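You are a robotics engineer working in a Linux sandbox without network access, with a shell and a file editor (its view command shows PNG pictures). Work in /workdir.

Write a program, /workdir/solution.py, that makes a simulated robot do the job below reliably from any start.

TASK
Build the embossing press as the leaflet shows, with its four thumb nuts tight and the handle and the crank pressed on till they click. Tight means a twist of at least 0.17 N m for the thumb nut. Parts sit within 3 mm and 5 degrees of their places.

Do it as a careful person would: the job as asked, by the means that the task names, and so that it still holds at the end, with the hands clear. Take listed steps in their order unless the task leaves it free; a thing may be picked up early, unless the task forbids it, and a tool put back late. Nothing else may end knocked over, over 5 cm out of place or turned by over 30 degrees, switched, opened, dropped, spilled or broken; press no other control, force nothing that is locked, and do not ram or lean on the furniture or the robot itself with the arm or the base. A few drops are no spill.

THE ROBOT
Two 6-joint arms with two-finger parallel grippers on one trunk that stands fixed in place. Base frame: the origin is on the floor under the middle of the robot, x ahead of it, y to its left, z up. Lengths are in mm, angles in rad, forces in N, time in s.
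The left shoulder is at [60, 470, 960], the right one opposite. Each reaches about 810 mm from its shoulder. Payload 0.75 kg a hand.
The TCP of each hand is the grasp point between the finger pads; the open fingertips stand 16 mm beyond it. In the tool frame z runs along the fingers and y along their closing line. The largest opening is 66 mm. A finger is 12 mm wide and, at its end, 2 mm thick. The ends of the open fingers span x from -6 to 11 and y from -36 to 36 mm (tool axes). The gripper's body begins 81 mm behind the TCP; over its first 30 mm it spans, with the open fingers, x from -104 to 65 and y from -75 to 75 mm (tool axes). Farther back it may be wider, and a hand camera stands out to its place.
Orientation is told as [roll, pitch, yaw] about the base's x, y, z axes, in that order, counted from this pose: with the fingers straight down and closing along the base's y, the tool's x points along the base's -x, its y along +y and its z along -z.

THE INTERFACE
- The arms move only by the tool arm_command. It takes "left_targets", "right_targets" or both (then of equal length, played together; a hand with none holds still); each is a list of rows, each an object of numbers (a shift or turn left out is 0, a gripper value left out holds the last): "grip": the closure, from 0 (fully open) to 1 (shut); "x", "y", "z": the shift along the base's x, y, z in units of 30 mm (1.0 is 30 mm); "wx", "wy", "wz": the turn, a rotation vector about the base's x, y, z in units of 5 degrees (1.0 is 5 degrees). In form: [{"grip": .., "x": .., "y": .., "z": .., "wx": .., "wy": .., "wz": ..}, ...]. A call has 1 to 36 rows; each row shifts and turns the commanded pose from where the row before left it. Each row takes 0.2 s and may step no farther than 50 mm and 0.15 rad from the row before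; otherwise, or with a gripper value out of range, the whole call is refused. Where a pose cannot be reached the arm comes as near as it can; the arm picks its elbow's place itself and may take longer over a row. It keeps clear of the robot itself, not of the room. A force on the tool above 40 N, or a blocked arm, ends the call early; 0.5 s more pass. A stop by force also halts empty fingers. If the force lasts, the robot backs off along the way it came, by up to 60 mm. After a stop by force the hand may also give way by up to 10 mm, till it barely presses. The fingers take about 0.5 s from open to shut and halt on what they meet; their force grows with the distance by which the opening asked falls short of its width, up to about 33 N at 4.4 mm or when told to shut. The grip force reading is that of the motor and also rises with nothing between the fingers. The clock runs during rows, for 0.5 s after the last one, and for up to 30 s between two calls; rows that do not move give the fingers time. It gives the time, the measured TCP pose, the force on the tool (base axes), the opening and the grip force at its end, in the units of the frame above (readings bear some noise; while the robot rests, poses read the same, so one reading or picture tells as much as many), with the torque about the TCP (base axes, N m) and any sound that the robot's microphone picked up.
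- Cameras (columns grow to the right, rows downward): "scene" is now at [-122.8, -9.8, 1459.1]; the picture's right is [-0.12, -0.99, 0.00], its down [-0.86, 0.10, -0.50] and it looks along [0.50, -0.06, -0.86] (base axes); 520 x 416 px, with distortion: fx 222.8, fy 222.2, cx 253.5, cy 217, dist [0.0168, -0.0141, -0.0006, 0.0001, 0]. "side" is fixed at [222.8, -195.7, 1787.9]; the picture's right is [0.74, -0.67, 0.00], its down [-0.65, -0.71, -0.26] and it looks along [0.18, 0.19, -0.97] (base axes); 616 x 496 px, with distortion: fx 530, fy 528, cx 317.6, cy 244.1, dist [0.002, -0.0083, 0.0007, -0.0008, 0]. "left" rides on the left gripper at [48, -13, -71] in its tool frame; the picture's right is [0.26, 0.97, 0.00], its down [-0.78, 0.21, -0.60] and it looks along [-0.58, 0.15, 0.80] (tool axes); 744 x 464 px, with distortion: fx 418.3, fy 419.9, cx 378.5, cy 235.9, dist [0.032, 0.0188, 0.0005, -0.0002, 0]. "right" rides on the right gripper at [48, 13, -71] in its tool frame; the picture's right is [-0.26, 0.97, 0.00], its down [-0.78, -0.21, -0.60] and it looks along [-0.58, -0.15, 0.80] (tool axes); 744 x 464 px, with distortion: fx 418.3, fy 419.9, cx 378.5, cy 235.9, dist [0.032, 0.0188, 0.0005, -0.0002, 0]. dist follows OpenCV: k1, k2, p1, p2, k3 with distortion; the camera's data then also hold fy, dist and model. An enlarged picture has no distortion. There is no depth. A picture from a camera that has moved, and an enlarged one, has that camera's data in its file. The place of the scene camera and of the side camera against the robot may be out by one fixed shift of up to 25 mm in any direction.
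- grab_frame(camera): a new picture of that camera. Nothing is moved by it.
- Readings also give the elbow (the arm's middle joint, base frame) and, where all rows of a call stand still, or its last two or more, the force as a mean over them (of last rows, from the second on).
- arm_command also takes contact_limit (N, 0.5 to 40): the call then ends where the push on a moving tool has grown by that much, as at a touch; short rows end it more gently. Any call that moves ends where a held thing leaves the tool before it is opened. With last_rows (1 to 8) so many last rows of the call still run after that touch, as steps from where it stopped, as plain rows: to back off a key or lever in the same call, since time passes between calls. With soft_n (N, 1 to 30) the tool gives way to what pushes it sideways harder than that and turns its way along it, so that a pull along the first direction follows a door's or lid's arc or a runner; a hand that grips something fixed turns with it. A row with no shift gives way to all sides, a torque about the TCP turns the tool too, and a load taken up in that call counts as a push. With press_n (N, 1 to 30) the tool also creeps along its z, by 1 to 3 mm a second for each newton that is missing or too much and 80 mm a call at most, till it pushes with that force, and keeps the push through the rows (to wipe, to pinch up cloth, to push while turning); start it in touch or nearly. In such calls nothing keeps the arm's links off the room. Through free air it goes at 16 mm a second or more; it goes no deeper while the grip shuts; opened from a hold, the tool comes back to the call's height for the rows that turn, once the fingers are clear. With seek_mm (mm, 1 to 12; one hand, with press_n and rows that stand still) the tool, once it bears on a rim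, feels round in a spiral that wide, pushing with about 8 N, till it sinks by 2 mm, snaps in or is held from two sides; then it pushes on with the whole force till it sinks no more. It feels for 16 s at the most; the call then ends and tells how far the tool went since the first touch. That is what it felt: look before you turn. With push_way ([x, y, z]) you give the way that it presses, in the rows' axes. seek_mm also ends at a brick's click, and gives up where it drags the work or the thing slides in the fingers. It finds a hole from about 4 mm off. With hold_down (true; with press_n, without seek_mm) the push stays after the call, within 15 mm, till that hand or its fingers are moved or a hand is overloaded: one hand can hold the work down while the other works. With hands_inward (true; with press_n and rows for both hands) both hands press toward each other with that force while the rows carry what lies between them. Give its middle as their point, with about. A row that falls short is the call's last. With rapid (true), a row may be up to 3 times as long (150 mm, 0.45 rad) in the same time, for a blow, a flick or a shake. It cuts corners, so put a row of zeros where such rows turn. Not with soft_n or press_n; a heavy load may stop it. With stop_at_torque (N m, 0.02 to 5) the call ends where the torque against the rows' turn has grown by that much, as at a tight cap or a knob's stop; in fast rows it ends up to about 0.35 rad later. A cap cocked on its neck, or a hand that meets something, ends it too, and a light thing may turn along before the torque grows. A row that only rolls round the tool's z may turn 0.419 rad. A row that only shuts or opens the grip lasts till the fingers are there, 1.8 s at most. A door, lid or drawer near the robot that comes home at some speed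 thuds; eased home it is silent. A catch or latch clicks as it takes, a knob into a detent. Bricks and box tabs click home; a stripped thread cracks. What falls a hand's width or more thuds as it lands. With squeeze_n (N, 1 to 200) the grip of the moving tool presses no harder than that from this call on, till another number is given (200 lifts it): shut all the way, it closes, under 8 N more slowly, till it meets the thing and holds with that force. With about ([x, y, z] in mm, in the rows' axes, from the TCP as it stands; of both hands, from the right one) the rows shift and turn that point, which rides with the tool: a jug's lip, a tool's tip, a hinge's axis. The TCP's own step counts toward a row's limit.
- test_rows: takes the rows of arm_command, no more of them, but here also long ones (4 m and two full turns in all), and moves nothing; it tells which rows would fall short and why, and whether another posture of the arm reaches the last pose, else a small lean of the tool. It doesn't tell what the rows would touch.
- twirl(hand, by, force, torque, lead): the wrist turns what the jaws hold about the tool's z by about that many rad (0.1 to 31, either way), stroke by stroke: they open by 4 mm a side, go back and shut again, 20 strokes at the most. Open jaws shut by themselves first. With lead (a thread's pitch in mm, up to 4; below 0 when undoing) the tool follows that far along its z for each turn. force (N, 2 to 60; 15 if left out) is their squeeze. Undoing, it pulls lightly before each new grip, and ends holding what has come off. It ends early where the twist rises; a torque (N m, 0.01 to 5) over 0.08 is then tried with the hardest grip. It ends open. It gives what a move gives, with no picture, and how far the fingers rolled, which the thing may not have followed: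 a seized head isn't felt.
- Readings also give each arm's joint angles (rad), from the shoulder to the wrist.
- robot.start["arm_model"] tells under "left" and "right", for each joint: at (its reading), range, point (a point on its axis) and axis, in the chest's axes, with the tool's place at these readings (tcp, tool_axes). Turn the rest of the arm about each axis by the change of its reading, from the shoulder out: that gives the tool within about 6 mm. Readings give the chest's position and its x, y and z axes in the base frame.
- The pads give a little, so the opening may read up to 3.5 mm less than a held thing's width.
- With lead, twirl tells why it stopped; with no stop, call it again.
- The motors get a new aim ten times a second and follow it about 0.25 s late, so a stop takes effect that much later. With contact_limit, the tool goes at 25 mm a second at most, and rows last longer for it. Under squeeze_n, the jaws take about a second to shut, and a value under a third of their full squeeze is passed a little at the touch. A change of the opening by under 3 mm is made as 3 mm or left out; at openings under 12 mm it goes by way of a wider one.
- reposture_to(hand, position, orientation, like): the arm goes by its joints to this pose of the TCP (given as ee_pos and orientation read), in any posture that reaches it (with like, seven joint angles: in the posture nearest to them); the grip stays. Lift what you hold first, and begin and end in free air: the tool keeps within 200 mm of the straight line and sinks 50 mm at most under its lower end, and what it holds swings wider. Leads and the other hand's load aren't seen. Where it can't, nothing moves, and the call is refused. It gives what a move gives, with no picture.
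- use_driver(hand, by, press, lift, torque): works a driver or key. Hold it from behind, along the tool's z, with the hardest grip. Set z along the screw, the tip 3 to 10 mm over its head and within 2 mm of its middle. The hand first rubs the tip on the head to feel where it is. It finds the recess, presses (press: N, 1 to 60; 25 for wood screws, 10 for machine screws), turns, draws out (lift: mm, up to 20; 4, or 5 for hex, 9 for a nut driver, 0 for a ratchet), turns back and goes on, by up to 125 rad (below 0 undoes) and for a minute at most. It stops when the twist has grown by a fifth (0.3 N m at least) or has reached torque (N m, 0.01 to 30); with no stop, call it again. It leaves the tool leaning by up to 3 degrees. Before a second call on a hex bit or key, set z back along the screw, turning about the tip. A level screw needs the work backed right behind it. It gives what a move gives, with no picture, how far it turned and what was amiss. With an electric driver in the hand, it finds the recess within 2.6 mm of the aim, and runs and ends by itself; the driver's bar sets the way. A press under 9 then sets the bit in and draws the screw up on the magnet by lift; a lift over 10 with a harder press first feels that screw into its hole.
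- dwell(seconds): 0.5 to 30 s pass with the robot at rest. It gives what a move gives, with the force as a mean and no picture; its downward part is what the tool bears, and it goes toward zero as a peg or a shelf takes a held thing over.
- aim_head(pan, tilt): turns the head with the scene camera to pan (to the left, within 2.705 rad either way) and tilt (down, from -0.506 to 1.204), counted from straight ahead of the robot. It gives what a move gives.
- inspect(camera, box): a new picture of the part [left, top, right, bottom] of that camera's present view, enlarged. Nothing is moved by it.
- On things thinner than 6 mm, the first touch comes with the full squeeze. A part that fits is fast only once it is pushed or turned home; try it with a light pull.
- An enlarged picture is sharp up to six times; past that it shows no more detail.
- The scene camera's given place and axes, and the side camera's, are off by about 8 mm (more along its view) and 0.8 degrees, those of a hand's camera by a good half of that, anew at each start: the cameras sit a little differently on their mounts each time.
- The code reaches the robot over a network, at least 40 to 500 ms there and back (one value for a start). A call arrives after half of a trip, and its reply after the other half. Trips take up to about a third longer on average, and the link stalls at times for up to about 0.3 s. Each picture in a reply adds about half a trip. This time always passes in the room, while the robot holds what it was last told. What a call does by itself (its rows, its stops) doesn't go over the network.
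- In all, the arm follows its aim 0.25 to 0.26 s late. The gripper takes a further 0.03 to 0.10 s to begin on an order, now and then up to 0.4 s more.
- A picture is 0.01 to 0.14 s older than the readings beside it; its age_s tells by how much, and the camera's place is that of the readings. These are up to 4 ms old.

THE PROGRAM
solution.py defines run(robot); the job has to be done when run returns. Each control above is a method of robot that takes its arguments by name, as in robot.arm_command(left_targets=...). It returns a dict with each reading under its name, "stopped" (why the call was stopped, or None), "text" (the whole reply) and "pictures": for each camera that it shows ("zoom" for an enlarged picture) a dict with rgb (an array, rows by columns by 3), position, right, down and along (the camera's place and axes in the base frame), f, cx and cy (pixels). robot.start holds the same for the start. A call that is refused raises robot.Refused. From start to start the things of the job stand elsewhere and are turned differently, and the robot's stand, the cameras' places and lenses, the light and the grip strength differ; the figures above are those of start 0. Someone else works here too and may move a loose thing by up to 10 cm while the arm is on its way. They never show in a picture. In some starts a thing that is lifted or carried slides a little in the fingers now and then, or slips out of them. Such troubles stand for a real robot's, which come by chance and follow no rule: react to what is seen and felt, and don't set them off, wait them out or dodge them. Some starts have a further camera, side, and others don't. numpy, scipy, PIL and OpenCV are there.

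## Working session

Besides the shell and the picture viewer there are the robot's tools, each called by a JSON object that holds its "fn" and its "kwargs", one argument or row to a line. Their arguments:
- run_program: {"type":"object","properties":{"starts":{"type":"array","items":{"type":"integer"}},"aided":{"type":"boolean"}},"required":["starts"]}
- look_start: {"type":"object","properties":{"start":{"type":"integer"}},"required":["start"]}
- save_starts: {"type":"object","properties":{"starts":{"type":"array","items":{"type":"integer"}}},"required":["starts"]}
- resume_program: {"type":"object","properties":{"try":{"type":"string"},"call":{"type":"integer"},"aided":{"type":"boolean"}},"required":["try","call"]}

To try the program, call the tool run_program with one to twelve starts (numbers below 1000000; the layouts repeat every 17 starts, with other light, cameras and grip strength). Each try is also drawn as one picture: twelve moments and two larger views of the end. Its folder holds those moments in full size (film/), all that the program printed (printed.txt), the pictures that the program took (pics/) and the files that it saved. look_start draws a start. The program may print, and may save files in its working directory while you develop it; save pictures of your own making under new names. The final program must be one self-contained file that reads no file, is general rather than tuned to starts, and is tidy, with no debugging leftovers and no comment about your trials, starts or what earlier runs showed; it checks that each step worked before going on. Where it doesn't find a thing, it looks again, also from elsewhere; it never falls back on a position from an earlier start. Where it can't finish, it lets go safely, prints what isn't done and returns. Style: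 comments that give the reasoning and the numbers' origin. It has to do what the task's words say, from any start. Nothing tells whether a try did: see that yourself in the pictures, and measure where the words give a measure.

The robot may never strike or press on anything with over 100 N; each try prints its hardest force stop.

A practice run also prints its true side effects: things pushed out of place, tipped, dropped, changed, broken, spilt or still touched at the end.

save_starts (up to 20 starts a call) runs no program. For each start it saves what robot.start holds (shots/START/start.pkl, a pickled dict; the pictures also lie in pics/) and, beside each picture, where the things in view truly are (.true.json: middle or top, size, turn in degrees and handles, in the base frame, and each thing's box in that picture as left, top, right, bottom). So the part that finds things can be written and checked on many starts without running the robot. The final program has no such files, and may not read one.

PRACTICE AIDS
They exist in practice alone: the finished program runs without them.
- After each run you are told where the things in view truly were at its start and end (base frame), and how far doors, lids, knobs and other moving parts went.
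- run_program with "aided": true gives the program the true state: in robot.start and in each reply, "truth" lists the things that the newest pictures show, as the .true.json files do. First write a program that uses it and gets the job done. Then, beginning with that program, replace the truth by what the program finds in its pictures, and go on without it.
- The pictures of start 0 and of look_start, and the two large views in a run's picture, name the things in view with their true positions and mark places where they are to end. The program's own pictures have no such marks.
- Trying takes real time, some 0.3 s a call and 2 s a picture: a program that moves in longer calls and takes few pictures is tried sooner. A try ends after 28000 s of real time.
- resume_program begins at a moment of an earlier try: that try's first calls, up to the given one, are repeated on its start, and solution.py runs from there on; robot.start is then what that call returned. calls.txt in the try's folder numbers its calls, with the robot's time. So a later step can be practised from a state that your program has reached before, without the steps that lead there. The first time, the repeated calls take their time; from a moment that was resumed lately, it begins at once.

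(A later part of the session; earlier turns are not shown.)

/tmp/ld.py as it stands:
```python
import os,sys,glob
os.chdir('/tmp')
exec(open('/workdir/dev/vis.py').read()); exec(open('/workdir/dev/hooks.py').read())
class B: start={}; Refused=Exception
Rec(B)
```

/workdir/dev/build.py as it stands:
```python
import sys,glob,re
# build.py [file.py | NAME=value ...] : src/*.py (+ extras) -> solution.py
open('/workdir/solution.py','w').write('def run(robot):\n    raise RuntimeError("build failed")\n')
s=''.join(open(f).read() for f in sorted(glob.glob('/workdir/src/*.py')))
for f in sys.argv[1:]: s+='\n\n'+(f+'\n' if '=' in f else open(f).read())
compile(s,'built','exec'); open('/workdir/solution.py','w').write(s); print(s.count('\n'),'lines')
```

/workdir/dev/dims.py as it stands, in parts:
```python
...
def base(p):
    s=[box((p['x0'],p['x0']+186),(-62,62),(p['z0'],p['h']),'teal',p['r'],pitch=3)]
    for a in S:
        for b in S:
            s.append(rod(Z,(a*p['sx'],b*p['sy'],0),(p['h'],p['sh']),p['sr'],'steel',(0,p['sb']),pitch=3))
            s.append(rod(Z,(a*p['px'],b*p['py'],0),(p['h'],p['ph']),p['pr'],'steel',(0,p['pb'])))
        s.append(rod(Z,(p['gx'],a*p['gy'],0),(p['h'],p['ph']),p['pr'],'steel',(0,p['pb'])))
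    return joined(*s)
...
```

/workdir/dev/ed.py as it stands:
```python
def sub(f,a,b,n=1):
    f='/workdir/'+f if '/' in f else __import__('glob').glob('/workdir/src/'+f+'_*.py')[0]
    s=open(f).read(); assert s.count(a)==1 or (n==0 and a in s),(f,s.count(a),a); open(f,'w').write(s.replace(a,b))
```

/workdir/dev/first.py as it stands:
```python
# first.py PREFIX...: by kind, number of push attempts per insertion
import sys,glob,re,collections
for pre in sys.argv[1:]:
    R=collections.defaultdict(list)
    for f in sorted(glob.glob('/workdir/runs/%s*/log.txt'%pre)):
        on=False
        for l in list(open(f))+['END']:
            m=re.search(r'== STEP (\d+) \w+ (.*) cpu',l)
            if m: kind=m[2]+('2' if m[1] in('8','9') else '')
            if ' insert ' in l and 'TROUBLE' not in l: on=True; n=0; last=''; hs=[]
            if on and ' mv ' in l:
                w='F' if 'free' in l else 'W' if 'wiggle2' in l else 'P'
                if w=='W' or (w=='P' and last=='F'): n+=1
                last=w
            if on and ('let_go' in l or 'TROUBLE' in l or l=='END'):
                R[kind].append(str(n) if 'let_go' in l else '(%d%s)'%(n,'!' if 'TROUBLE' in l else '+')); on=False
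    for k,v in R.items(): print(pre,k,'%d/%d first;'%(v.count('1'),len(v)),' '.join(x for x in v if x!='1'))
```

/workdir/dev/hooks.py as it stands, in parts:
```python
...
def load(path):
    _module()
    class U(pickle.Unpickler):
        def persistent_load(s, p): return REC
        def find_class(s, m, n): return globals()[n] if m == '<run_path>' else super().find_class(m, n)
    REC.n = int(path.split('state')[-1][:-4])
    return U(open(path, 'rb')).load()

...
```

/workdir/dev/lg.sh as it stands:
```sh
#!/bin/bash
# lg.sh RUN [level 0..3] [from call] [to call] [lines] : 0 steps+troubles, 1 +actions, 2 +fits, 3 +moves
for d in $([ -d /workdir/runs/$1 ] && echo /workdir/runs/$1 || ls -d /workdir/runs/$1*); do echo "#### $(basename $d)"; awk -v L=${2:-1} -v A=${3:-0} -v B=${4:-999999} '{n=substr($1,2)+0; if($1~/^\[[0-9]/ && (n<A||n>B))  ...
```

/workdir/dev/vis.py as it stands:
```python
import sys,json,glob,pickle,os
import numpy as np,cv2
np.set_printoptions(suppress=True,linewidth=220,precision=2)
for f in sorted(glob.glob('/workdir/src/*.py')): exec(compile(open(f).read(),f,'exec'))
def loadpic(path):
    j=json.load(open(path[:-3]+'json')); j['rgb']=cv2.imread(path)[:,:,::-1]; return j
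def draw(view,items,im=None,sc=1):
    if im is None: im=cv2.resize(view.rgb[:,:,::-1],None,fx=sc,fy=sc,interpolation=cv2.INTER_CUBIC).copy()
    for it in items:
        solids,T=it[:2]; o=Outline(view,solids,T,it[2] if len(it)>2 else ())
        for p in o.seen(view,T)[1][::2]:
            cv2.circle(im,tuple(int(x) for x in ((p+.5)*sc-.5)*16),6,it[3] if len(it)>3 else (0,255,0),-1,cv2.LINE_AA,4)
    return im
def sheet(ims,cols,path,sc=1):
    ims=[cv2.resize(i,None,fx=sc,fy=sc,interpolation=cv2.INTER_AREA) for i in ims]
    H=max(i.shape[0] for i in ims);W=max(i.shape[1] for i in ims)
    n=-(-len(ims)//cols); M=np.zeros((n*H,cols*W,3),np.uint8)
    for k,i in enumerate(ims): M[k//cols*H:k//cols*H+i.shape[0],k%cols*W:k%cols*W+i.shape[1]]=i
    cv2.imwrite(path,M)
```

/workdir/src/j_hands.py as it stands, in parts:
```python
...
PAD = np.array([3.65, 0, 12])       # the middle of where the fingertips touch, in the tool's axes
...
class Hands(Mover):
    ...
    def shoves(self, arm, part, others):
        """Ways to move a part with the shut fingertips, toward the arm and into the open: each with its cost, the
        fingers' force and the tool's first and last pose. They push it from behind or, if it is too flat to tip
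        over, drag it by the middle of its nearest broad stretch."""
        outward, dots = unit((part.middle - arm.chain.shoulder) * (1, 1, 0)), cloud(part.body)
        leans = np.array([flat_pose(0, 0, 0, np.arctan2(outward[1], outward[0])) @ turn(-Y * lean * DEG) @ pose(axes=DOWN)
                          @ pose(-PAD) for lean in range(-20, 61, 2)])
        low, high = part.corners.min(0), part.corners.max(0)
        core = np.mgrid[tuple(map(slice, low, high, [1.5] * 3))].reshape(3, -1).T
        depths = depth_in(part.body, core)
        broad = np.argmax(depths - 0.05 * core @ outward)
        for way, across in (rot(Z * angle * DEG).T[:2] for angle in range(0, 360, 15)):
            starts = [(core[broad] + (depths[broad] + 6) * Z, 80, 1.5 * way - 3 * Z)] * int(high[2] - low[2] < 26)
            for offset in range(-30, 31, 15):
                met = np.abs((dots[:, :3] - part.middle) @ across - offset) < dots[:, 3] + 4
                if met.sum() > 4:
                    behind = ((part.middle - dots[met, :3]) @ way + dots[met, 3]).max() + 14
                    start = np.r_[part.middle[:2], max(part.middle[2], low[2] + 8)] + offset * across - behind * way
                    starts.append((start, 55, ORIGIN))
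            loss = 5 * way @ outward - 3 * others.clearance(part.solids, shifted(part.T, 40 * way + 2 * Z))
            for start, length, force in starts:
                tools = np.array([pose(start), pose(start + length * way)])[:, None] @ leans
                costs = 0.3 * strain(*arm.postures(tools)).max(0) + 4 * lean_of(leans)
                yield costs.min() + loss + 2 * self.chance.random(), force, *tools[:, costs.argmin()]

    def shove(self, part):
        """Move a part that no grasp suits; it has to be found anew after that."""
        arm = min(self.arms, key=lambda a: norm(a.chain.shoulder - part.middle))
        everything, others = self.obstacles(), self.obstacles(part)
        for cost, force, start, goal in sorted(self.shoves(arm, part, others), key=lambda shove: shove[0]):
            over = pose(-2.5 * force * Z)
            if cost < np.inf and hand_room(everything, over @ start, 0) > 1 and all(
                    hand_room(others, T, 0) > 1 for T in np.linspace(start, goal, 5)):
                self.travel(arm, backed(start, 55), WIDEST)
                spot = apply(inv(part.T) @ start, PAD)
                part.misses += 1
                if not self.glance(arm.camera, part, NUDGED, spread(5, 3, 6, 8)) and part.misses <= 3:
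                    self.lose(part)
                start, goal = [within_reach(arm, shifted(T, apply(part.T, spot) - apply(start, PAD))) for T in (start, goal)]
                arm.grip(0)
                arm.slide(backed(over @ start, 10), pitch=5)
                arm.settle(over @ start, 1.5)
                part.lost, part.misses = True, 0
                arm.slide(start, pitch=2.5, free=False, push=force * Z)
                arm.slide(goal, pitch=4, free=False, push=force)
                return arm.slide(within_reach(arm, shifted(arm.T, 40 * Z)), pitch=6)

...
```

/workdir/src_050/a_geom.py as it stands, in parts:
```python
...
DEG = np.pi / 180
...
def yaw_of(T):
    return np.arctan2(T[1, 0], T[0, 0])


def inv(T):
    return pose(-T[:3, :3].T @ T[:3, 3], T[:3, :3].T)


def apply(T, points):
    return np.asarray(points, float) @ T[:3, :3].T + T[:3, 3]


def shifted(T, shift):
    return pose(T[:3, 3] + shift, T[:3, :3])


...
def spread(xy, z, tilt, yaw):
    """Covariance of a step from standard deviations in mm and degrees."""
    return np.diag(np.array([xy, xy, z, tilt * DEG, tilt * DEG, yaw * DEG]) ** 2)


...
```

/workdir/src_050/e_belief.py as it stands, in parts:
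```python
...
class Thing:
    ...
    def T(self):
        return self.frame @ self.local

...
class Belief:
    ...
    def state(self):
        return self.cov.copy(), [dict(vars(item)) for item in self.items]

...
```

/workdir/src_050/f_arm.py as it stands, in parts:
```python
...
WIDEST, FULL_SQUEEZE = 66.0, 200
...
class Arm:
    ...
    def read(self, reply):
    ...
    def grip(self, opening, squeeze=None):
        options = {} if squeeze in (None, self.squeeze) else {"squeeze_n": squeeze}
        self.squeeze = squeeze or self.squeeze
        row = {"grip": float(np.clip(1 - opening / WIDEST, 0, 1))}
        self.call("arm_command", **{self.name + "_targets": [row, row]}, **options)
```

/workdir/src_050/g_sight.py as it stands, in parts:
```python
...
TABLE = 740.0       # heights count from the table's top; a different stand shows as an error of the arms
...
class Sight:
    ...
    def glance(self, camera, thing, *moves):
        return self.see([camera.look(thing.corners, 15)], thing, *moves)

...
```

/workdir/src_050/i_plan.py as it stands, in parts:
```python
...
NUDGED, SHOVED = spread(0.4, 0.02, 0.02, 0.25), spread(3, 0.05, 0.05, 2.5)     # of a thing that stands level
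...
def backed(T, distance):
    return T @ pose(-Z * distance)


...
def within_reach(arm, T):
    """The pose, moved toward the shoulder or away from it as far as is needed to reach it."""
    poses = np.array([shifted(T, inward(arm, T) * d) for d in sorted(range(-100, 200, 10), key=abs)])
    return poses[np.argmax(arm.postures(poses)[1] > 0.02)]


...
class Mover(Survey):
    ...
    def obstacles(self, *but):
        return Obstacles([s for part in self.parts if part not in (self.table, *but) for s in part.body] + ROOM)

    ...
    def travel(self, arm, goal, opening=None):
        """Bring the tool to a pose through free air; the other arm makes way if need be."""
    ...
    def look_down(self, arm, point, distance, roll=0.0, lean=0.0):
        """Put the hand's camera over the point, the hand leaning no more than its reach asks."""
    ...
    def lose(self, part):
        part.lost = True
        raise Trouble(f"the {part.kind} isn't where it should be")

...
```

```bash
cd /workdir && python - <<'E'
exec(open('dev/ed.py').read())
sub('j','''        everything, others = self.obstacles(), self.obstacles(part)
        for cost, force''','''        self.look_down(arm, part.middle, 200)
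        part.misses += 1
        if not self.glance(arm.camera, part, NUDGED, spread(5, 3, 6, 8)) and part.misses <= 3:
            self.lose(part)
        everything, others = self.obstacles(), self.obstacles(part)
        for cost, force''')
sub('j','''                self.travel(arm, backed(start, 55), WIDEST)
                spot = apply(inv(part.T) @ start, PAD)
                part.misses += 1
                if not self.glance(arm.camera, part, NUDGED, spread(5, 3, 6, 8)) and part.misses <= 3:
                    self.lose(part)
                start, goal = [within_reach(arm, shifted(T, apply(part.T, spot) - apply(start, PAD))) for T in (start, goal)]
                arm.grip(0)
''','''                self.travel(arm, within_reach(arm, backed(over @ start, 45)), 0)
''')
sub('j','''shifted(part.T, 40 * way + 2 * Z))''','''shifted(part.T, 40 * way + max(2, TABLE + 2 - low[2]) * Z))''')
E
python dev/build.py dev/hooks.py MAXSET=5 "RESUME='/workdir/runs/053_start1014/state1965.pkl'"
```

```text
2804 lines
```

{"fn": "resume_program", "kwargs": {
  "try": "053_start1014",
  "call": 1965
}}

```text
start 1014: the program ran to its end; ended at 3488 s after 100 calls; force stops 0; side effects: none; picture: runs/054_start1014/film.png
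truly, at the start (base frame, mm): press base middle [502.0, -18.0, 795.0], turned 122.0 degrees; side frame middle [653.0, 342.0, 782.0], turned -90.0 degrees; side frame middle [653.0, 284.0, 782.0], turned -90.0 degrees; bronze bearing block middle [567.0, 343.0, 760.0], turned -90.0 degrees; bronze bearing block middle [543.0, 283.0, 760.0], turned 2.0 degrees; bronze bearing block middle [567.0, 219.0, 760.0], turned -90.0 degrees; bronze bearing block middle [578.0, 166.0, 760.0], turned -57.0 degrees; pressure pad middle [501.0, 343.0, 751.0], turned -90.0 degrees; pressure pad middle [501.0, 281.0, 751.0], turned -90.0 degrees; plain steel roller middle [676.0, -335.0, 762.0], turned 0.0 degrees; ribbed brass roller middle [620.0, -326.0, 762.0], turned 0.0 degrees; feed plate middle [406.0, -273.0, 764.0], turned 28.0 degrees; feed plate middle [440.0, -475.0, 760.0], turned -4.0 degrees; gear guard middle [653.0, 220.0, 784.0], turned -90.0 degrees; top bridge middle [541.0, -330.0, 759.0], turned -90.0 degrees; thumb nut middle [439.0, 343.0, 753.0], turned -90.0 degrees
truly, at the end (base frame, mm): press base middle [466.0, 44.0, 795.0], turned -152.0 degrees; side frame middle [517.0, 71.0, 792.0], turned -152.0 degrees; side frame middle [400.0, 9.0, 792.0], turned -152.0 degrees; bronze bearing block middle [517.0, 72.0, 804.0], turned -152.0 degrees; bronze bearing block middle [517.0, 71.0, 776.0], turned 28.0 degrees; bronze bearing block middle [400.0, 9.0, 776.0], turned -152.0 degrees; bronze bearing block middle [399.0, 10.0, 804.0], turned -152.0 degrees; pressure pad middle [517.0, 71.0, 823.0], turned -152.0 degrees; pressure pad middle [399.0, 9.0, 823.0], turned 28.0 degrees; plain steel roller middle [455.0, 38.0, 784.0], turned 118.0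 degrees; ribbed brass roller middle [461.0, 43.0, 812.0], turned -62.0 degrees; feed plate middle [477.0, 5.0, 776.0], turned -152.0 degrees; feed plate middle [440.0, 74.0, 776.0], turned 28.0 degrees; gear guard middle [536.0, 81.0, 794.0], turned -152.0 degrees; top bridge middle [459.0, 41.0, 833.0], turned -152.0 degrees; thumb nut middle [413.0, -14.0, 844.0], turned -52.0 degrees
built
```

```bash
cd /workdir; dev/lg.sh 054_start1014 3 0 9999 400 | grep -v "fit . \(base\|frame\|guard\|bridge\)" | head -48 | cut -c1-130; dev/lg.sh 054_start1014 0 0 9999 20 | cut -c1-120
```

```text
#### 054_start1014
[1966 3313s] mv l 1 [0.2 -0.3 0.1 -0.1 -0.2 0] F[4 -5 1] w65.5 tw 0.00
[1967 3314s] mv r 1 [0 -0.3 -0.1 -0.1 -0 0] F[-0 0 -1] w65.8 tw 0.05
[1967 3314s] == STEP 26 snap_on handle cpu 4
[1967 3314s] refind base0 [475.1 37.2 794.7]
[1968 3317s] mv l 15 free [-2.1 0 1.2 -0.2 -0.4 -0.1] F[3 -1 1] w65.5 tw -0.06
[1969 3322s] mv r 19 free [-1.5 0.9 3.5 0.5 -0.6 0.3] F[2 0 -2] w65.8 tw 0.01
[1970 3322s] found [475.2 37 794.7] up [0 -0 1]
[1970 3322s] shove handle22 [764.8 217.1 746.5]
[1971 3330s] mv l 16 free [-0.4 0.7 -0.8 -0 -0 0.1] F[-7 3 1] w65.5 tw 0.06
[1972 3330s] fit l handle q 0.50 n 139 d [0.9 -1 -5.9 1.4 0.4 -0]
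[1972 3330s] fit l handle q 0.80 n 140 d [-1.4 -0.2 -0.3 4 -5.8 -1.2]
[1973 3333s] mv l 8 free [-1.6 -0.6 -7.9 0.3 0.7 -0.1] F[7 -2 -4] w0.0 tw -0.03
[1974 3335s] mv l 7 free [1.4 -0.3 4.5 -0.2 -0.3 0.1] F[-7 4 2] w0.0 tw -0.01
[1975 3336s] mv l 2 free [0.4 -0.7 1.7 -0.2 -0 -0] F[-8 3 2] w0.0 tw -0.04
[1976 3338s] mv l 4 [0 0 -3] [0.4 -0.1 1.4 -0 0.4 -0.1] F[-2 1 6] w0.0 tw -0.02
[1977 3343s] mv l 21 [0 1.5 -3] [-2.2 13.3 -10.1 0.2 1.3 1.2] F[6 -2 -2] w0.0 tw -0.03
[1978 3345s] mv l 7 free [-1.1 1.5 -5.5 0 0.3 -0.1] F[8 -1 -4] w0.0 tw 0.04
[1978 3345s] !! there is no way to take the handle @ snap_on>mount>fetch
[1979 3346s] mv l 1 [-0 1.1 -0.5 0.1 0.1 0.3] F[-1 1 -0] w0.0 tw 0.04
[1979 3346s] let_go left F[-1 1 -0] w0.0
[1980 3347s] mv l 1 [0 0 0 0 0 0] F[-1 1 -0] w0.0 tw -0.02
[1982 3350s] mv l 5 [-0.5 1.4 -1.4 0.2 0.1 0.3] F[7 -3 -2] w6.0 tw -0.06
[1983 3352s] mv l 3 free [0.5 1.7 -1.5 0.2 -0 0.5] F[6 -1 -3] w6.0 tw -0.01
[1985 3354s] mv r 1 [-0.4 0.1 0 -0.1 0.1 -0.1] F[-1 -1 0] w65.8 tw 0.01
[1985 3354s] refind base0 [475.2 37 794.7]
[1986 3358s] mv l 16 free [-1.8 -0.8 3.8 -0.6 -0.7 -0.4] F[4 -0 1] w65.8 tw 0.00
[1987 3358s] found [475.1 37 794.7] up [0 -0 1]
[1987 3358s] refind handle22 [763.8 217.1 746.3]
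[1988 3358s] fit s handle q 0.22 n 148 d [-1.4 2.9 -3.6 0.2 0.4 0.3]
[1989 3358s] search handle ['1.64@[774 263]', '1.64@[774 263]', '1.64@[774 263]', '1.65@[774 263]', '1.64@[774 263]']
[1989 3358s] found [766.2 272.3 747] up [0 1 -0]
[1989 3358s] take handle22 left lean 45 sw -30 at [766.2 272.3 747] room 1.3
[1990 3367s] mv l 17 free [-0.7 0.7 -3.7 -0 0.3 -0.1] F[-5 2 2] w65.8 tw 0.02
[1991 3367s] fit l handle q 0.93 n 110 d [-0.6 0.5 -0.8 -0.6 0.3 -0.3]
[1992 3369s] mv l 4 free [-0.3 0.4 0 0.1 0.1 0.2] F[-6 2 1] w32.8 tw 0.03
[1993 3371s] mv l 8 free [-0.1 0.5 0.4 0 0.1 0.3] F[-7 2 2] w32.8 tw -0.05
[1994 3372s] mv l 1 free [0.3 -1 0.2 -0.1 -0.1 -0.2] F[-6 3 3] w32.8 tw -0.06
[1995 3373s] mv l 1 free [-0.5 -1.2 -0.6 0 0.3 -0.2] F[5 -3 -2] w32.8 tw 0.04
[1996 3374s] mv l 1 free [-0.5 -0.5 -1 0.2 -0 -0] F[2 -1 -0] w32.8 tw -0.00
[1997 3375s] mv l 1 free [-0.2 -0.3 -0.7 0.2 -0 -0.1] F[-2 1 -1] w32.8 tw -0.02
[1998 3377s] shut want 9.7 F[6 -3 -1] w9.0 miss [0.4 3.6 0.3 -0.1 -0.3 -30.1]
[1999 3379s] mv l 7 [-2.4 1.2 -7.9 0.2 0.5 0.1] F[9 -3 -4] w8.8 tw -0.04
[2000 3379s] fit l handle q 0.84 n 80 d [3.5 0.3 3.3 -4.3 -1.5 -0.5]
[2000 3379s] put_down left [432.5 252.1 753]
[2001 3386s] mv l 31 free [-1.2 1.7 -2.6 0.4 0.4 0.1] F[-2 1 2] w8.8 tw -0.02
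[2002 3386s] fit l handle q 0.85 n 82 d [-0 -0 0.1 0.1 0.3 0.3]
[2003 3388s] mv l 2 free [1.1 0.9 -0.2 0.2 -0.2 -0] F[-1 1 2] w8.8 tw -0.05
#### 054_start1014
[1978 3345s] !! there is no way to take the handle @ snap_on>mount>fetch
[2059 3476s] ! heard: snap
[2062 3482s] == DONE cpu 14
```

```bash
cd /workdir && python dev/first.py 053 | cut -c1-220; dev/lg.sh 053_start1014 2 1037 1066 40 | grep -v "fit . \(base\|frame\|guard\|bridge\)" | cut -c1-130; dev/lg.sh 053_start1014 2 1854 1890 40 | grep -v "fit . \(base\|frame\|guard\|bridge\)" | cut -c1-130
```

```text
053 frame 3/12 first; 2 2 2 3 3 3 3 2 2
053 block 10/13 first; (12!) 2 3
053 steel roller 6/6 first; 
053 block2 9/12 first; 2 2 3
053 brass roller 4/6 first; 2 2
053 pad 10/12 first; 2 2
053 guard 4/6 first; 2 3
053 feed plate 9/13 first; (12!) 2 2 2
053 bridge 4/7 first; 3 (0!) 3
053 nut 17/22 first; 2 2 2 3 (0!)
053 crank 3/5 first; 2 2
053 handle 3/4 first; 2
#### 053_start1014
[1037 1791s] study True rel [-1.1 -1.1 -0.1] h -0.1 tilt 0.2 yaw -0.2 F[-1 -3 -1] w66.0
[1037 1791s] == STEP 17 mount nut cpu 192
[1037 1791s] take nut18 left lean 15 sw 0 at [447 151.3 753] room 1.6
[1039 1801s] fit l nut q 0.38 n 85 d [0.2 -1 0.4 -0.1 -0 -0]
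[1039 1801s] fit l nut q 0.48 n 82 d [4.5 14.8 -0.8 0.7 0.2 -6.9]
[1039 1801s] !! the nut isn't where it should be @ mount>fetch>take>close_on>lose
[1041 1804s] refind base0 [473.5 37.9 794.8]
[1045 1818s] found [473.4 37.7 794.8] up [0 -0 1]
[1045 1818s] refind nut18 [446.9 151.2 753]
[1046 1818s] fit s nut q 0.48 n 131 d [-0.7 -0.2 0 0 0 0.1]
[1047 1818s] search nut ['1.61@[453 237]', '1.67@[452 175]', '1.60@[453 300]']
[1047 1818s] found [451.9 175.2 753] up [0 0 1]
[1047 1818s] take nut21 left lean 15 sw 0 at [447.7 337.9 753] room 1.6
[1049 1823s] fit l nut q 0.35 n 85 d [2.1 -1.4 0.8 -0.1 -0.3 -0]
[1049 1823s] fit l nut q 0.49 n 127 d [6.3 15.9 -1.8 -20.5 -2.3 0.2]
[1049 1823s] !! the nut isn't where it should be @ mount>fetch>take>close_on>lose
[1051 1826s] refind base0 [473.4 37.7 794.8]
[1053 1829s] found [473.4 37.6 794.8] up [0 -0 1]
[1053 1829s] refind nut21 [447.7 338 753]
[1054 1829s] fit s nut q 0.37 n 131 d [-0.8 0.5 0 0 0 -0]
[1055 1829s] search nut ['1.60@[453 300]', '1.62@[453 237]', '1.62@[455 363]']
[1055 1829s] found [453.9 362.1 752.7] up [0 0 1]
[1055 1829s] take nut18 left lean 15 sw 0 at [451.9 175.2 753] room 1.7
[1057 1835s] fit l nut q 0.92 n 85 d [-0 -0.7 0.3 -0.1 -0 -0]
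[1062 1843s] shut want 23.6 F[-3 1 1] w23.8 miss [-0.2 0.5 -0.7 0 0 -0]
[1064 1845s] fit l nut q 0.89 n 99 d [-0.4 -0.1 0.1 0.1 0.5 -0]
[1064 1845s] insert left lean 15
#### 053_start1014
[1854 3096s] fit l nut q 0.89 n 142 d [-0.3 -0.3 -0.1 0.1 -0.1 0]
[1854 3096s] fit r nut q 0.88 n 125 d [0.1 0.1 0.1 -0.1 0.1 -0]
[1854 3096s] study True rel [0.1 0.1 -5.8] h -5.8 tilt 0.2 yaw -0.1 F[-1 -0 0] w66.0
[1854 3096s] == STEP 25 snap_on crank cpu 228
[1854 3096s] take crank13 left lean 52 sw 0 at [507 182.7 754] room 1.9
[1856 3104s] fit l crank q 0.48 n 101 d [-0.1 5.4 0.9 0.1 0.1 -0.3]
[1856 3104s] fit l crank q 0.72 n 73 d [-3.7 19.9 -3.6 0.7 18.9 1.7]
[1860 3113s] !! the fingers missed the crank @ snap_on>mount>fetch>take>close_on
[1861 3114s] let_go left F[0 -1 0] w0.0
[1867 3122s] refind base0 [475.5 38 794.8]
[1871 3137s] found [475.4 37.4 794.7] up [0 -0 1]
[1871 3137s] take crank13 left lean 42 sw 0 at [505.4 200.8 757.9] room 4.4
[1873 3144s] fit l crank q 0.65 n 59 d [8.8 -0.9 -0.6 -0 0.4 1]
[1873 3144s] fit l crank q 0.91 n 55 d [11.4 0.2 3.4 -1.6 -16.4 4.4]
[1873 3144s] !! the crank lies otherwise than it seemed @ snap_on>mount>fetch>take>close_on
[1875 3147s] refind base0 [475.4 37.4 794.7]
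[1877 3154s] found [475.4 37.3 794.7] up [0 -0 1]
[1877 3154s] take crank13 left lean 36 sw 0 at [516.2 199.8 754.9] room 2.1
[1879 3162s] fit l crank q 0.93 n 71 d [0.1 0.5 -0.3 0.1 -0 0]
[1885 3170s] shut want 15.6 F[-2 1 1] w14.5 miss [-0.7 0 0.2 0.2 0.1 0]
[1887 3172s] fit l crank q 0.94 n 77 d [0.5 -0.1 0.5 0.8 -2.9 -0.1]
[1887 3172s] put_down left [467.6 202 749.3]
[1890 3183s] fit l crank q 0.90 n 77 d [0 0.1 -0 0.1 0 -0.1]
```

```bash
cd /workdir && cat src/k_base.py; dev/lg.sh 053_start1014 1 36 135 50 | cut -c1-130
```

```text
# ----------------------------------------------------------------------------------------------
# Setting the base where both arms reach all of it. It is too heavy to lift, so it is drawn along
# by a stud and follows like a trailer. Places on the table are complex numbers here.
# ----------------------------------------------------------------------------------------------

STUDS = [complex(a * STUD_X, b * STUD_Y) for a, b in PAIRS]
FOOT = np.array([complex(x, y) for x in np.linspace(-102, 84, 11) for y in np.linspace(-62, 62, 8)
                 if x in (-102, 84) or abs(y) == 62])
HANDIEST = 345 + 10j        # midway between the arms, and as near to them as the robot's deck allows the hands


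def trail(stud, angle, run):
    """Where the base goes (places and headings, in its own axes) on an arc of that turn and length.
    Friction acts at about 60 mm from the plate's middle, so the point that can't go sideways lies
    60 ** 2 / r behind the middle when the stud is r ahead of it."""
    middle, shares = FOOT.mean(), np.linspace(0, 1, 7)
    ahead = (stud - middle) / abs(stud - middle)
    axle = middle - ahead * 60 ** 2 / abs(stud - middle)
    headings = np.exp(1j * angle * shares)
    chords = run * shares * np.sinc(angle * shares / (2 * np.pi)) * np.sqrt(headings)
    return axle + ahead * chords - axle * headings, headings


def hemmed(places, headings, spare=0):
    """By how much the hand that presses the crank on, 280 mm from the base's middle, would come too near the deck."""
    return np.maximum(200 + spare - (places + 280 * headings).real, 0)


def on_top(place, heading):
    return flat_pose(place.real, place.imag, TABLE, np.angle(heading))


DRAGS = list(itertools.product(STUDS, np.arange(-80, 81, 10) * DEG, range(-120, 121, 20)))
TRAILS = np.array([trail(*drag) for drag in DRAGS])


def stud_grasps(stud):
    grasps = [Grasp((stud.real, stud.imag, z), 6, yaw, lean, cost=z / 15)
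              for z in (36, 56) for yaw in range(0, 360, 20) for lean in range(-45, 46, 15)]
    hand, base = fingers(20) + PALM, cloud(SHAPES["base"], 2)
    return [grasp for grasp in grasps if gap(hand, grasp.T, base) > 4]


class Bench(Hands):
    def stand_for_press(self, floor):
        """The handiest free place. The crank's end points at the right shoulder: the arms are stiff
        only along their reach, and so each can also lean as its parts let it."""
        places = (np.arange(330, 620, 5)[:, None] + 1j * np.arange(-200, 100, 5)).ravel()
        headings = complex(*self.arms[1].chain.shoulder[:2]) - places
        headings /= np.abs(headings)
        feet = places[:, None] + headings[:, None] * FOOT
        lack = np.maximum(18 - floor.room(feet.real, feet.imag).min(1), 0) + hemmed(places, headings, spare=10)
        best = np.argmin(np.abs(places - HANDIEST) + 10 * lack)
        return places[best], headings[best]

    def hold_for(self, index, grasps):
        """The best arm and grasp for a drag, with their cost."""
        poses = np.array([self.base.T @ shifted(on_top(*state), -Z * TABLE) for state in TRAILS[index].T[::2]])
        grips = np.array([grasp.T for grasp in grasps])
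        stud = apply(grips[0], PAD)
        pull = unit(apply(inv(poses[0]) @ poses[1], stud) - stud)       # best across the fingers, or the stud rolls out
        costs = self.holding_costs(poses, grips, [grasp.cost for grasp in grasps]) + 6 * (1 - np.abs(grips[:, :3, 1] @ pull))
        side, best = np.unravel_index(costs.argmin(), costs.shape)
        return costs.min(), self.arms[side], grasps[best], poses

    def next_drag(self, floor, goal, facing, toll):
        """The first of up to four drags that bring the base to the goal, by a beam search; None if it is there."""
        def left(places, headings):
            askew = np.abs(np.angle(headings / facing))
            return np.abs(places - goal) / 10 + askew / (6 * DEG) + hemmed(places, headings) / 2

        def room(places, headings):
            feet = places[..., None] + headings[..., None] * FOOT
            return floor.room(feet.real, feet.imag).min(-1)

        places, headings = np.array([[complex(*self.base.T[:2, 3])], [np.exp(1j * yaw_of(self.base.T))]])
        best = (left(places, headings)[0] + 0.3 * max(10 - room(places, headings)[0], 0), None)
        studs = np.array([drag[0] for drag in DRAGS])
        efforts = toll + np.abs(np.diff(TRAILS[:, 0] + TRAILS[:, 1] * studs[:, None])).sum(1) / 150
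        grasps, obstacles = {stud: stud_grasps(stud) for stud in STUDS}, self.obstacles(self.base)
        spent, firsts, holds = np.zeros(1), None, {}
        for _ in range(4):
            ends = places[:, None] + headings[:, None] * TRAILS[:, 0, -1], headings[:, None] * TRAILS[:, 1, -1]
            source, drag = np.divmod(np.argsort(spent[:, None] + efforts + left(*ends), axis=None)[:6000], len(DRAGS))
            places, headings = (places[source, None] + headings[source, None] * TRAILS[drag, 0],
                                headings[source, None] * TRAILS[drag, 1])
            # The base strays from its arc by up to 15 mm, so less room than that costs ever more.
            spent = spent[source] + efforts[drag] + (np.maximum(16 - room(places, headings)[:, 1:], 0) ** 2).mean(1) / 8
            places, headings = places[:, -1], headings[:, -1]
            keep = np.argsort(spent + left(places, headings))[:150]
            if firsts is None:
                for k in keep:
                    cost, arm, grasp, poses = self.hold_for(drag[k], grasps[studs[drag[k]]])
                    holds[drag[k]] = (arm, grasp, TRAILS[drag[k]])
                    spent[k] += 0.3 * cost - 1 if min(hand_room(obstacles, T @ grasp.T, 20) for T in poses) > 8 else np.inf
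            firsts = (drag if firsts is None else firsts[source])[keep]
            places, headings, spent = places[keep], headings[keep], spent[keep]
            totals = spent + left(places, headings)
            if totals.min() < best[0]:
                best = (totals.min(), holds[firsts[totals.argmin()]])
        return best[1]

    def drag(self, arm, grasp, states):
        self.close_on(arm, self.base, grasp)
        tools = [self.base.T @ shifted(on_top(*state), -Z * TABLE) @ grasp.T for state in states.T]
        try:
            for start, goal in zip(tools, tools[1:]):       # the bare base slides at about 5 N
                path = arm.line(arm.postures(start, arm.q)[0], goal, pitch=7, room=-0.1)
                if path:
                    arm.play(path, free=False, push=5 * unit(goal[:3, 3] - start[:3, 3]))
        finally:
            T = arm.T @ inv(grasp.T)
            self.belief.put(self.base, flat_pose(*T[:2, 3], TABLE, yaw_of(T)), spread(6, 0.05, 0.05, 5))
        self.let_go(arm)
        self.look_down(arm, apply(self.base.T, Z * 30), 290)
        self.check_base(arm, NUDGED, spread(15, 0.01, 0.01, 12))

    def clear_bench(self):
        """Move the parts that lie on the table where the base has to pass or to stand."""
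        place = self.stand_for_press(Floor(self, self.trays))[0]
        way = [Thing("base", on_top(at, np.exp(1j * yaw))) for yaw in np.arange(0, 360, 30) * DEG
               for at in np.linspace(complex(*self.base.T[:2, 3]), place, 3)]
        swept = [s for thing in way for s in thing.body[:1]]
        for part in sorted(self.parts, key=lambda part: part.holder is None):
            if part.kind in KIT and (part.holder or (self.ground(part.corners)[0] < TABLE + TRAY_FLOOR
                                                     and gap(swept, np.eye(4), cloud(part.body)) < 10)):
                self.find_lost(part.kind)
                spots = self.spots(part, *way) or (part.holder and self.homes[part])
                if spots:       # else the base has to go round it
                    arm, halt = self.fetch([part], spots)
                    self.put_down(arm, halt.T)

    def set_base(self):
        """Each drag has to gain more than the one before, so that the base isn't shunted for ever."""
        self.find_lost("base")
        for toll in np.arange(2, 12, 0.6):
            floor = Floor(self, [part for part in self.parts if part not in (self.base, self.table)])
            hold = self.next_drag(floor, *self.stand_for_press(floor), toll)
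            if hold is None:
                break
            self.drag(*hold)
#### 053_start1014
[36 85s] == STEP 1 clear_bench None cpu 19
[36 85s] == STEP 2 set_base None cpu 19
[36 85s] drag [-41.8+36.2j 0.8 +0.6j]
[36 85s] take base0 left lean 30 sw 0 at [509.6 -20 794.9] room 19.0
[42 97s] shut want 6.0 F[0 -0 2] w5.5 miss [-0.5 0.2 -0.7 -0.2 -0.1 -0.3]
[48 106s] let_go left F[-3 6 -3] w5.5
[55 117s] base [470.6 -86.5] 165
[55 117s] drag [9 -72.2j 0.5 +0.9j]
[55 117s] take base0 right lean 30 sw 0 at [479.2 -88.9 795] room 19.0
[63 136s] shut want 6.0 F[-3 -1 1] w5.5 miss [0.3 0.5 0.3 -0.1 0 -0]
[69 147s] let_go right F[-1 -6 0] w5.5
[76 157s] base [452.2 6.1] -145
[76 157s] drag [-13.1+103.3j 0.5 -0.9j]
[76 157s] take base0 right lean 30 sw 0 at [459.5 11.3 795] room 19.0
[85 172s] shut want 6.0 F[2 4 -1] w5.5 miss [0.2 0.3 -1.2 0.1 -0.2 0]
[91 184s] let_go right F[4 9 -0] w5.5
[98 195s] base [513.7 -86.1] 162
[98 195s] drag [43 -49.5j 0.3 +0.9j]
[98 195s] take base0 right lean 30 sw 0 at [522.2 -88.9 795] room 19.0
[106 210s] shut want 6.0 F[-3 -2 1] w5.5 miss [-0.2 -0 0.2 -0.2 -0.1 -0]
[112 222s] let_go right F[-5 -9 1] w5.5
[119 234s] base [458.4 -1.1] -136
[119 234s] == STEP 3 mount frame cpu 26
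[119 234s] take frame5 left lean 7 sw 0 at [669.4 340.5 776.5] room 18.8
[125 246s] shut want 16.0 F[-8 1 1] w15.2 miss [0 -0.1 0.9 0 -0.1 -0]
[127 248s] insert left lean 8
[132 263s] study True rel [0.8 0.8 105.1] h 105.1 tilt 0.4 yaw 0.1 F[6 -8 -1] w15.2
```

```bash
cd /workdir && cat > /tmp/b1.py <<'E'
exec(open('/tmp/ld.py').read())
import re
d='/workdir/runs/'+sys.argv[1]
for f in sorted(glob.glob(d+'/state[0-9]*.pkl'),key=lambda f:int(re.findall(r'state(\d+)',f)[0])):
    j=load(f); print(re.findall(r'state(\d+)',f)[0],j.base.T[:2,3].round(0),round(yaw_of(j.base.T)/DEG),end=' | ')
E
python /tmp/b1.py 053_start1014; echo; dev/lg.sh 053_start1014 3 235 352 400 | grep "study\|insert\|mv l [0-9][0-9] \|mv l 4 \[" | cut -c1-110 | head -60
```

```text
22 [513. -11.] 122 | 36 [505. -12.] 122 | 119 [458.  -1.] -136 | 159 [458.   1.] -136 | 200 [457.   1.] -137 | 235 [456.   0.] -137 | 351 [469.  35.] -152 | 383 [469.  36.] -152 | 442 [468.  35.] -152 | 476 [468.  35.] -152 | 478 [468.  35.] -152 | 520 [467.  35.] -152 | 564 [467.  35.] -152 | 603 [466.  35.] -152 | 646 [467.  35.] -152 | 695 [466.  35.] -152 | 905 [466.  34.] -152 | 962 [466.  33.] -152 | 1000 [465.  34.] -152 | 1037 [465.  34.] -152 | 1039 [465.  34.] -152 | 1049 [465.  34.] -152 | 1087 [465.  33.] -152 | 1415 [468.  31.] -152 | 1418 [468.  31.] -152 | 1427 [468.  32.] -152 | 1461 [468.  33.] -152 | 1568 [469.  32.] -152 | 1598 [468.  32.] -151 | 1707 [468.  32.] -152 | 1741 [467.  33.] -152 | 1854 [468.  34.] -152 | 1860 [467.  34.] -152 | 1873 [467.  33.] -152 | 1965 [467.  33.] -152 | 1972 [467.  33.] -152 | 1991 [467.  33.] -152 | 2009 [467.  33.] -152 | 2027 [467.  33.] -152 | 2046 [467.  33.] -152 | 2064 [467.  33.] -152 | 
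[280 488s] study True rel [20.1 -3.5 45.8] h 45.8 tilt 0.6 yaw -0.7 F[-6 0 -1] w23.0
[282 495s] mv l 11 [-11.9 -13.8 14.1 -1.8 -0.7 -1.3] F[-4 -8 7] w23.0 tw 0.05
[284 495s] study True rel [20.4 1.8 38] h 38.0 tilt 1.9 yaw -1.2 F[-4 -8 7] w23.0
[285 501s] mv l 19 wiggle2.5 [-13 -9.6 4.3 -0.4 0 -1.5] F[-10 3 -1] w23.0 tw -0.03
[289 506s] study True rel [19.9 5 31] h 31.0 tilt 1.2 yaw -0.2 F[-5 -4 6] w23.0
[294 519s] study True rel [19.7 4.5 32.7] h 32.7 tilt 1.0 yaw 0.0 F[-1 -4 -4] w23.0
[298 524s] study True rel [19.8 1.8 34] h 34.0 tilt 0.1 yaw 0.2 F[-6 -5 -6] w23.0
[301 529s] study True rel [20.2 2.7 34.5] h 34.5 tilt 1.4 yaw -1.1 F[1 -15 0] w23.0
[302 535s] mv l 19 wiggle2.5 [-12.1 -9 4.9 -0.2 0.1 -1.5] F[-10 1 0] w23.0 tw -0.05
[306 540s] study True rel [19.7 4.7 29.7] h 29.7 tilt 0.6 yaw 0.1 F[-8 1 10] w23.0
[311 546s] study True rel [19.6 4.2 32.8] h 32.8 tilt 0.1 yaw -0.2 F[0 -14 -5] w23.0
[314 550s] study True rel [19.6 4.2 33.1] h 33.1 tilt 1.2 yaw -1.6 F[2 -14 -1] w23.0
[315 556s] mv l 19 wiggle2.5 [-11 -6.6 6.2 -0.2 -0 -1.6] F[-8 1 0] w23.0 tw -0.12
[319 561s] study True rel [19.9 5.2 30.2] h 30.2 tilt 1.1 yaw 0.2 F[-6 0 10] w23.0
[324 574s] study True rel [19.7 4.2 32.8] h 32.8 tilt 0.4 yaw -0.1 F[-2 -4 -5] w23.0
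[328 579s] study True rel [19.8 3.2 33.8] h 33.8 tilt 0.4 yaw 0.1 F[-4 -6 -2] w23.0
[330 587s] mv l 12 [-11.9 -14.7 18 -1.5 -0.9 -2] F[-7 -4 13] w23.0 tw -0.04
[332 587s] study True rel [19.5 4.9 30.6] h 30.6 tilt 1.7 yaw -2.0 F[-7 -4 13] w23.0
[333 592s] mv l 19 wiggle2.5 [-10 -6.3 6 -0.2 -0.1 -1.7] F[-10 3 1] w23.0 tw -0.09
[337 597s] study True rel [19.7 4.8 30] h 30.0 tilt 0.5 yaw 0.2 F[-12 7 17] w23.0
[342 603s] study True rel [19.6 4 33.8] h 33.8 tilt 0.4 yaw -0.9 F[-5 -4 -4] w23.0
[344 610s] mv l 11 [-12.5 -14.1 17.7 -1.3 -0.8 -1.9] F[-6 -4 17] w23.0 tw -0.05
[346 610s] study True rel [19.4 4.8 30.2] h 30.2 tilt 1.5 yaw -1.9 F[-6 -4 17] w23.0
[347 616s] mv l 19 wiggle2.5 [-6.2 -4.3 6.5 -0.2 -0.2 -1.2] F[-6 -0 1] w23.0 tw -0.13
[348 618s] mv l 4 [-6.3 -4.6 6 -0.3 -0.2 -1] F[-9 2 2] w23.0 tw -0.05
[351 620s] study True rel [19.8 5.2 29.9] h 29.9 tilt 0.8 yaw 0.1 F[-10 4 19] w23.0
[351 620s] !! the block doesn't go in @ mount>insert
```

```bash
cd /workdir && dev/lg.sh 053_start1014 3 235 281 400 | grep -v "fit . \(base\|frame\|block\)" | cut -c1-110 | head -60
```

```text
#### 053_start1014
[235 417s] study True rel [-0.6 0.6 0.2] h 0.2 tilt 0.1 yaw -0.1 F[5 -5 -1] w66.0
[235 417s] == STEP 6 mount block cpu 36
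[235 417s] take block17 left lean 15 sw 0 at [573.3 213.6 760] room 8.8
[236 423s] mv l 14 free [-0.2 0.1 2.1 -0 -0.2 0] F[0 -0 2] w66.0 tw 0.01
[238 425s] mv l 4 free [0.7 -0.4 0.6 -0.4 -0.2 0.1] F[-4 2 1] w37.0 tw -0.03
[239 427s] mv l 9 free [0.3 -0.8 -0.2 -0.1 -0 -0.1] F[-4 2 2] w37.0 tw 0.01
[240 428s] mv l 1 free [0.1 -0.9 0.5 -0.1 -0.1 -0.1] F[-0 -0 2] w37.0 tw -0.03
[241 429s] mv l 1 free [0.4 -0.5 0.2 -0.1 -0.1 0] F[-1 0 0] w37.0 tw -0.00
[242 431s] shut want 23.2 F[-3 2 0] w23.0 miss [-0.1 -0.1 0.3 0.2 -0.1 -0.2]
[243 433s] mv l 7 [-2.3 1 -5.8 0.3 0.9 0.3] F[1 -1 -4] w23.0 tw -0.03
[244 433s] insert left lean 15
[245 438s] mv r 18 free [-1 -0.4 0.3 0.3 -0.4 -0.1] F[4 2 2] w65.8 tw -0.01
[246 443s] mv l 18 free [-1.6 0.7 -1.5 0.5 0.2 -0.1] F[-0 -1 0] w23.0 tw -0.01
[247 448s] mv r 20 free [-1.2 -0.4 -3.1 -0.2 0.5 0.3] F[-0 -1 2] w65.8 tw 0.03
[249 448s] study True rel [-0.3 -2.3 100] h 100.0 tilt 0.6 yaw -0.1 F[0 -0 0] w23.0
[250 450s] mv l 1 free [-0.7 1.1 -4.6 0.1 0.1 0] F[4 -7 -2] w23.0 tw -0.00
[251 451s] mv l 1 free [-0.7 0.9 -4.2 0.2 0.1 0] F[-2 3 -3] w23.0 tw 0.01
[252 452s] mv l 1 free [0.5 -1 4.7 -0.1 -0.1 0.1] F[-2 4 -2] w23.0 tw 0.03
[253 453s] mv l 1 free [0.4 -0.6 3.5 -0.1 -0.1 0.1] F[3 -7 -0] w23.0 tw 0.01
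[254 454s] mv l 1 free [-0.4 0.2 -3.7 -0 -0 -0.1] F[4 -6 -0] w23.0 tw 0.01
[255 455s] mv l 1 free [0.1 -0.4 -0.8 -0.1 -0.1 0] F[-3 4 -2] w23.0 tw 0.00
[256 457s] mv l 5 free [0.2 -0.9 1.1 -0.2 -0.1 -0.1] F[-1 -1 1] w23.0 tw -0.02
[258 457s] study True rel [0.3 -0.1 76] h 76.0 tilt 0.2 yaw -0.3 F[-1 -1 1] w23.0
[259 459s] mv l 2 free [-0.1 -0.5 0.8 -0.1 -0.1 -0.4] F[1 -0 0] w23.0 tw -0.02
[260 460s] mv l 1 free [0.2 -1 0.6 0.1 0 -0.2] F[-4 7 -1] w23.0 tw -0.02
[261 461s] mv l 1 free [-0 0.3 -3.2 0.4 0.1 0.5] F[5 -8 -2] w23.0 tw -0.01
[262 462s] mv l 1 free [-0.2 -0.1 -3.3 0.2 0.1 -0.1] F[5 -9 -3] w23.0 tw 0.00
[263 463s] mv l 1 free [-1.1 1.4 -3 0.3 0.2 -0.1] F[5 -9 -1] w23.0 tw -0.03
[264 464s] mv l 1 free [-0.4 0.8 -1.4 0.1 0 -0.1] F[-2 3 -3] w23.0 tw 0.04
[266 464s] study True rel [-0.3 -0.7 70] h 70.0 tilt 0.1 yaw -0.2 F[-2 3 -3] w23.0
[267 468s] mv l 4 [0.5 -1 4.2 -0.1 -0.1 0.1] F[-0 -0 1] w23.0 tw -0.04
[269 468s] study True rel [0 -0.4 64.4] h 64.4 tilt 0.0 yaw 0.0 F[-0 -0 1] w23.0
[270 474s] mv l 19 wiggle2.5 [-13.1 -9.5 4.5 -0.5 0.2 -0.8] F[-6 6 -0] w23.0 tw 0.10
[271 476s] mv l 7 [-13.6 -9.4 3.3 -0.5 0.2 -1] F[-3 0 -0] w23.0 tw 0.05
[272 479s] mv l 10 [-14.5 -8.7 2.7 -0.2 0.4 -1.1] F[-4 1 1] w23.0 tw 0.08
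[273 482s] mv l 9 [-12.6 -10.9 7 -0.8 -0.1 -1.2] F[-2 -3 2] w23.0 tw 0.03
[275 482s] study True rel [20.3 -0.7 41.4] h 41.4 tilt 1.1 yaw -1.0 F[-2 -3 2] w23.0
[276 484s] mv l 2 [-0.1 -0.1 0.4 0.2 0.2 -0] F[-0 -1 -4] w23.0 tw -0.05
[277 486s] mv l 4 free [-15.2 -10.2 0.3 -0.4 0.2 -1.5] F[4 -14 -3] w23.0 tw 0.00
[278 488s] mv l 4 free [-15 -9.9 1 -0.3 0.4 -1.1] F[-6 0 -1] w23.0 tw 0.07
[280 488s] study True rel [20.1 -3.5 45.8] h 45.8 tilt 0.6 yaw -0.7 F[-6 0 -1] w23.0
[281 492s] mv l 9 [-13.2 -12.1 6 -1 -0.1 -1] F[-3 -9 3] w23.0 tw 0.10
```

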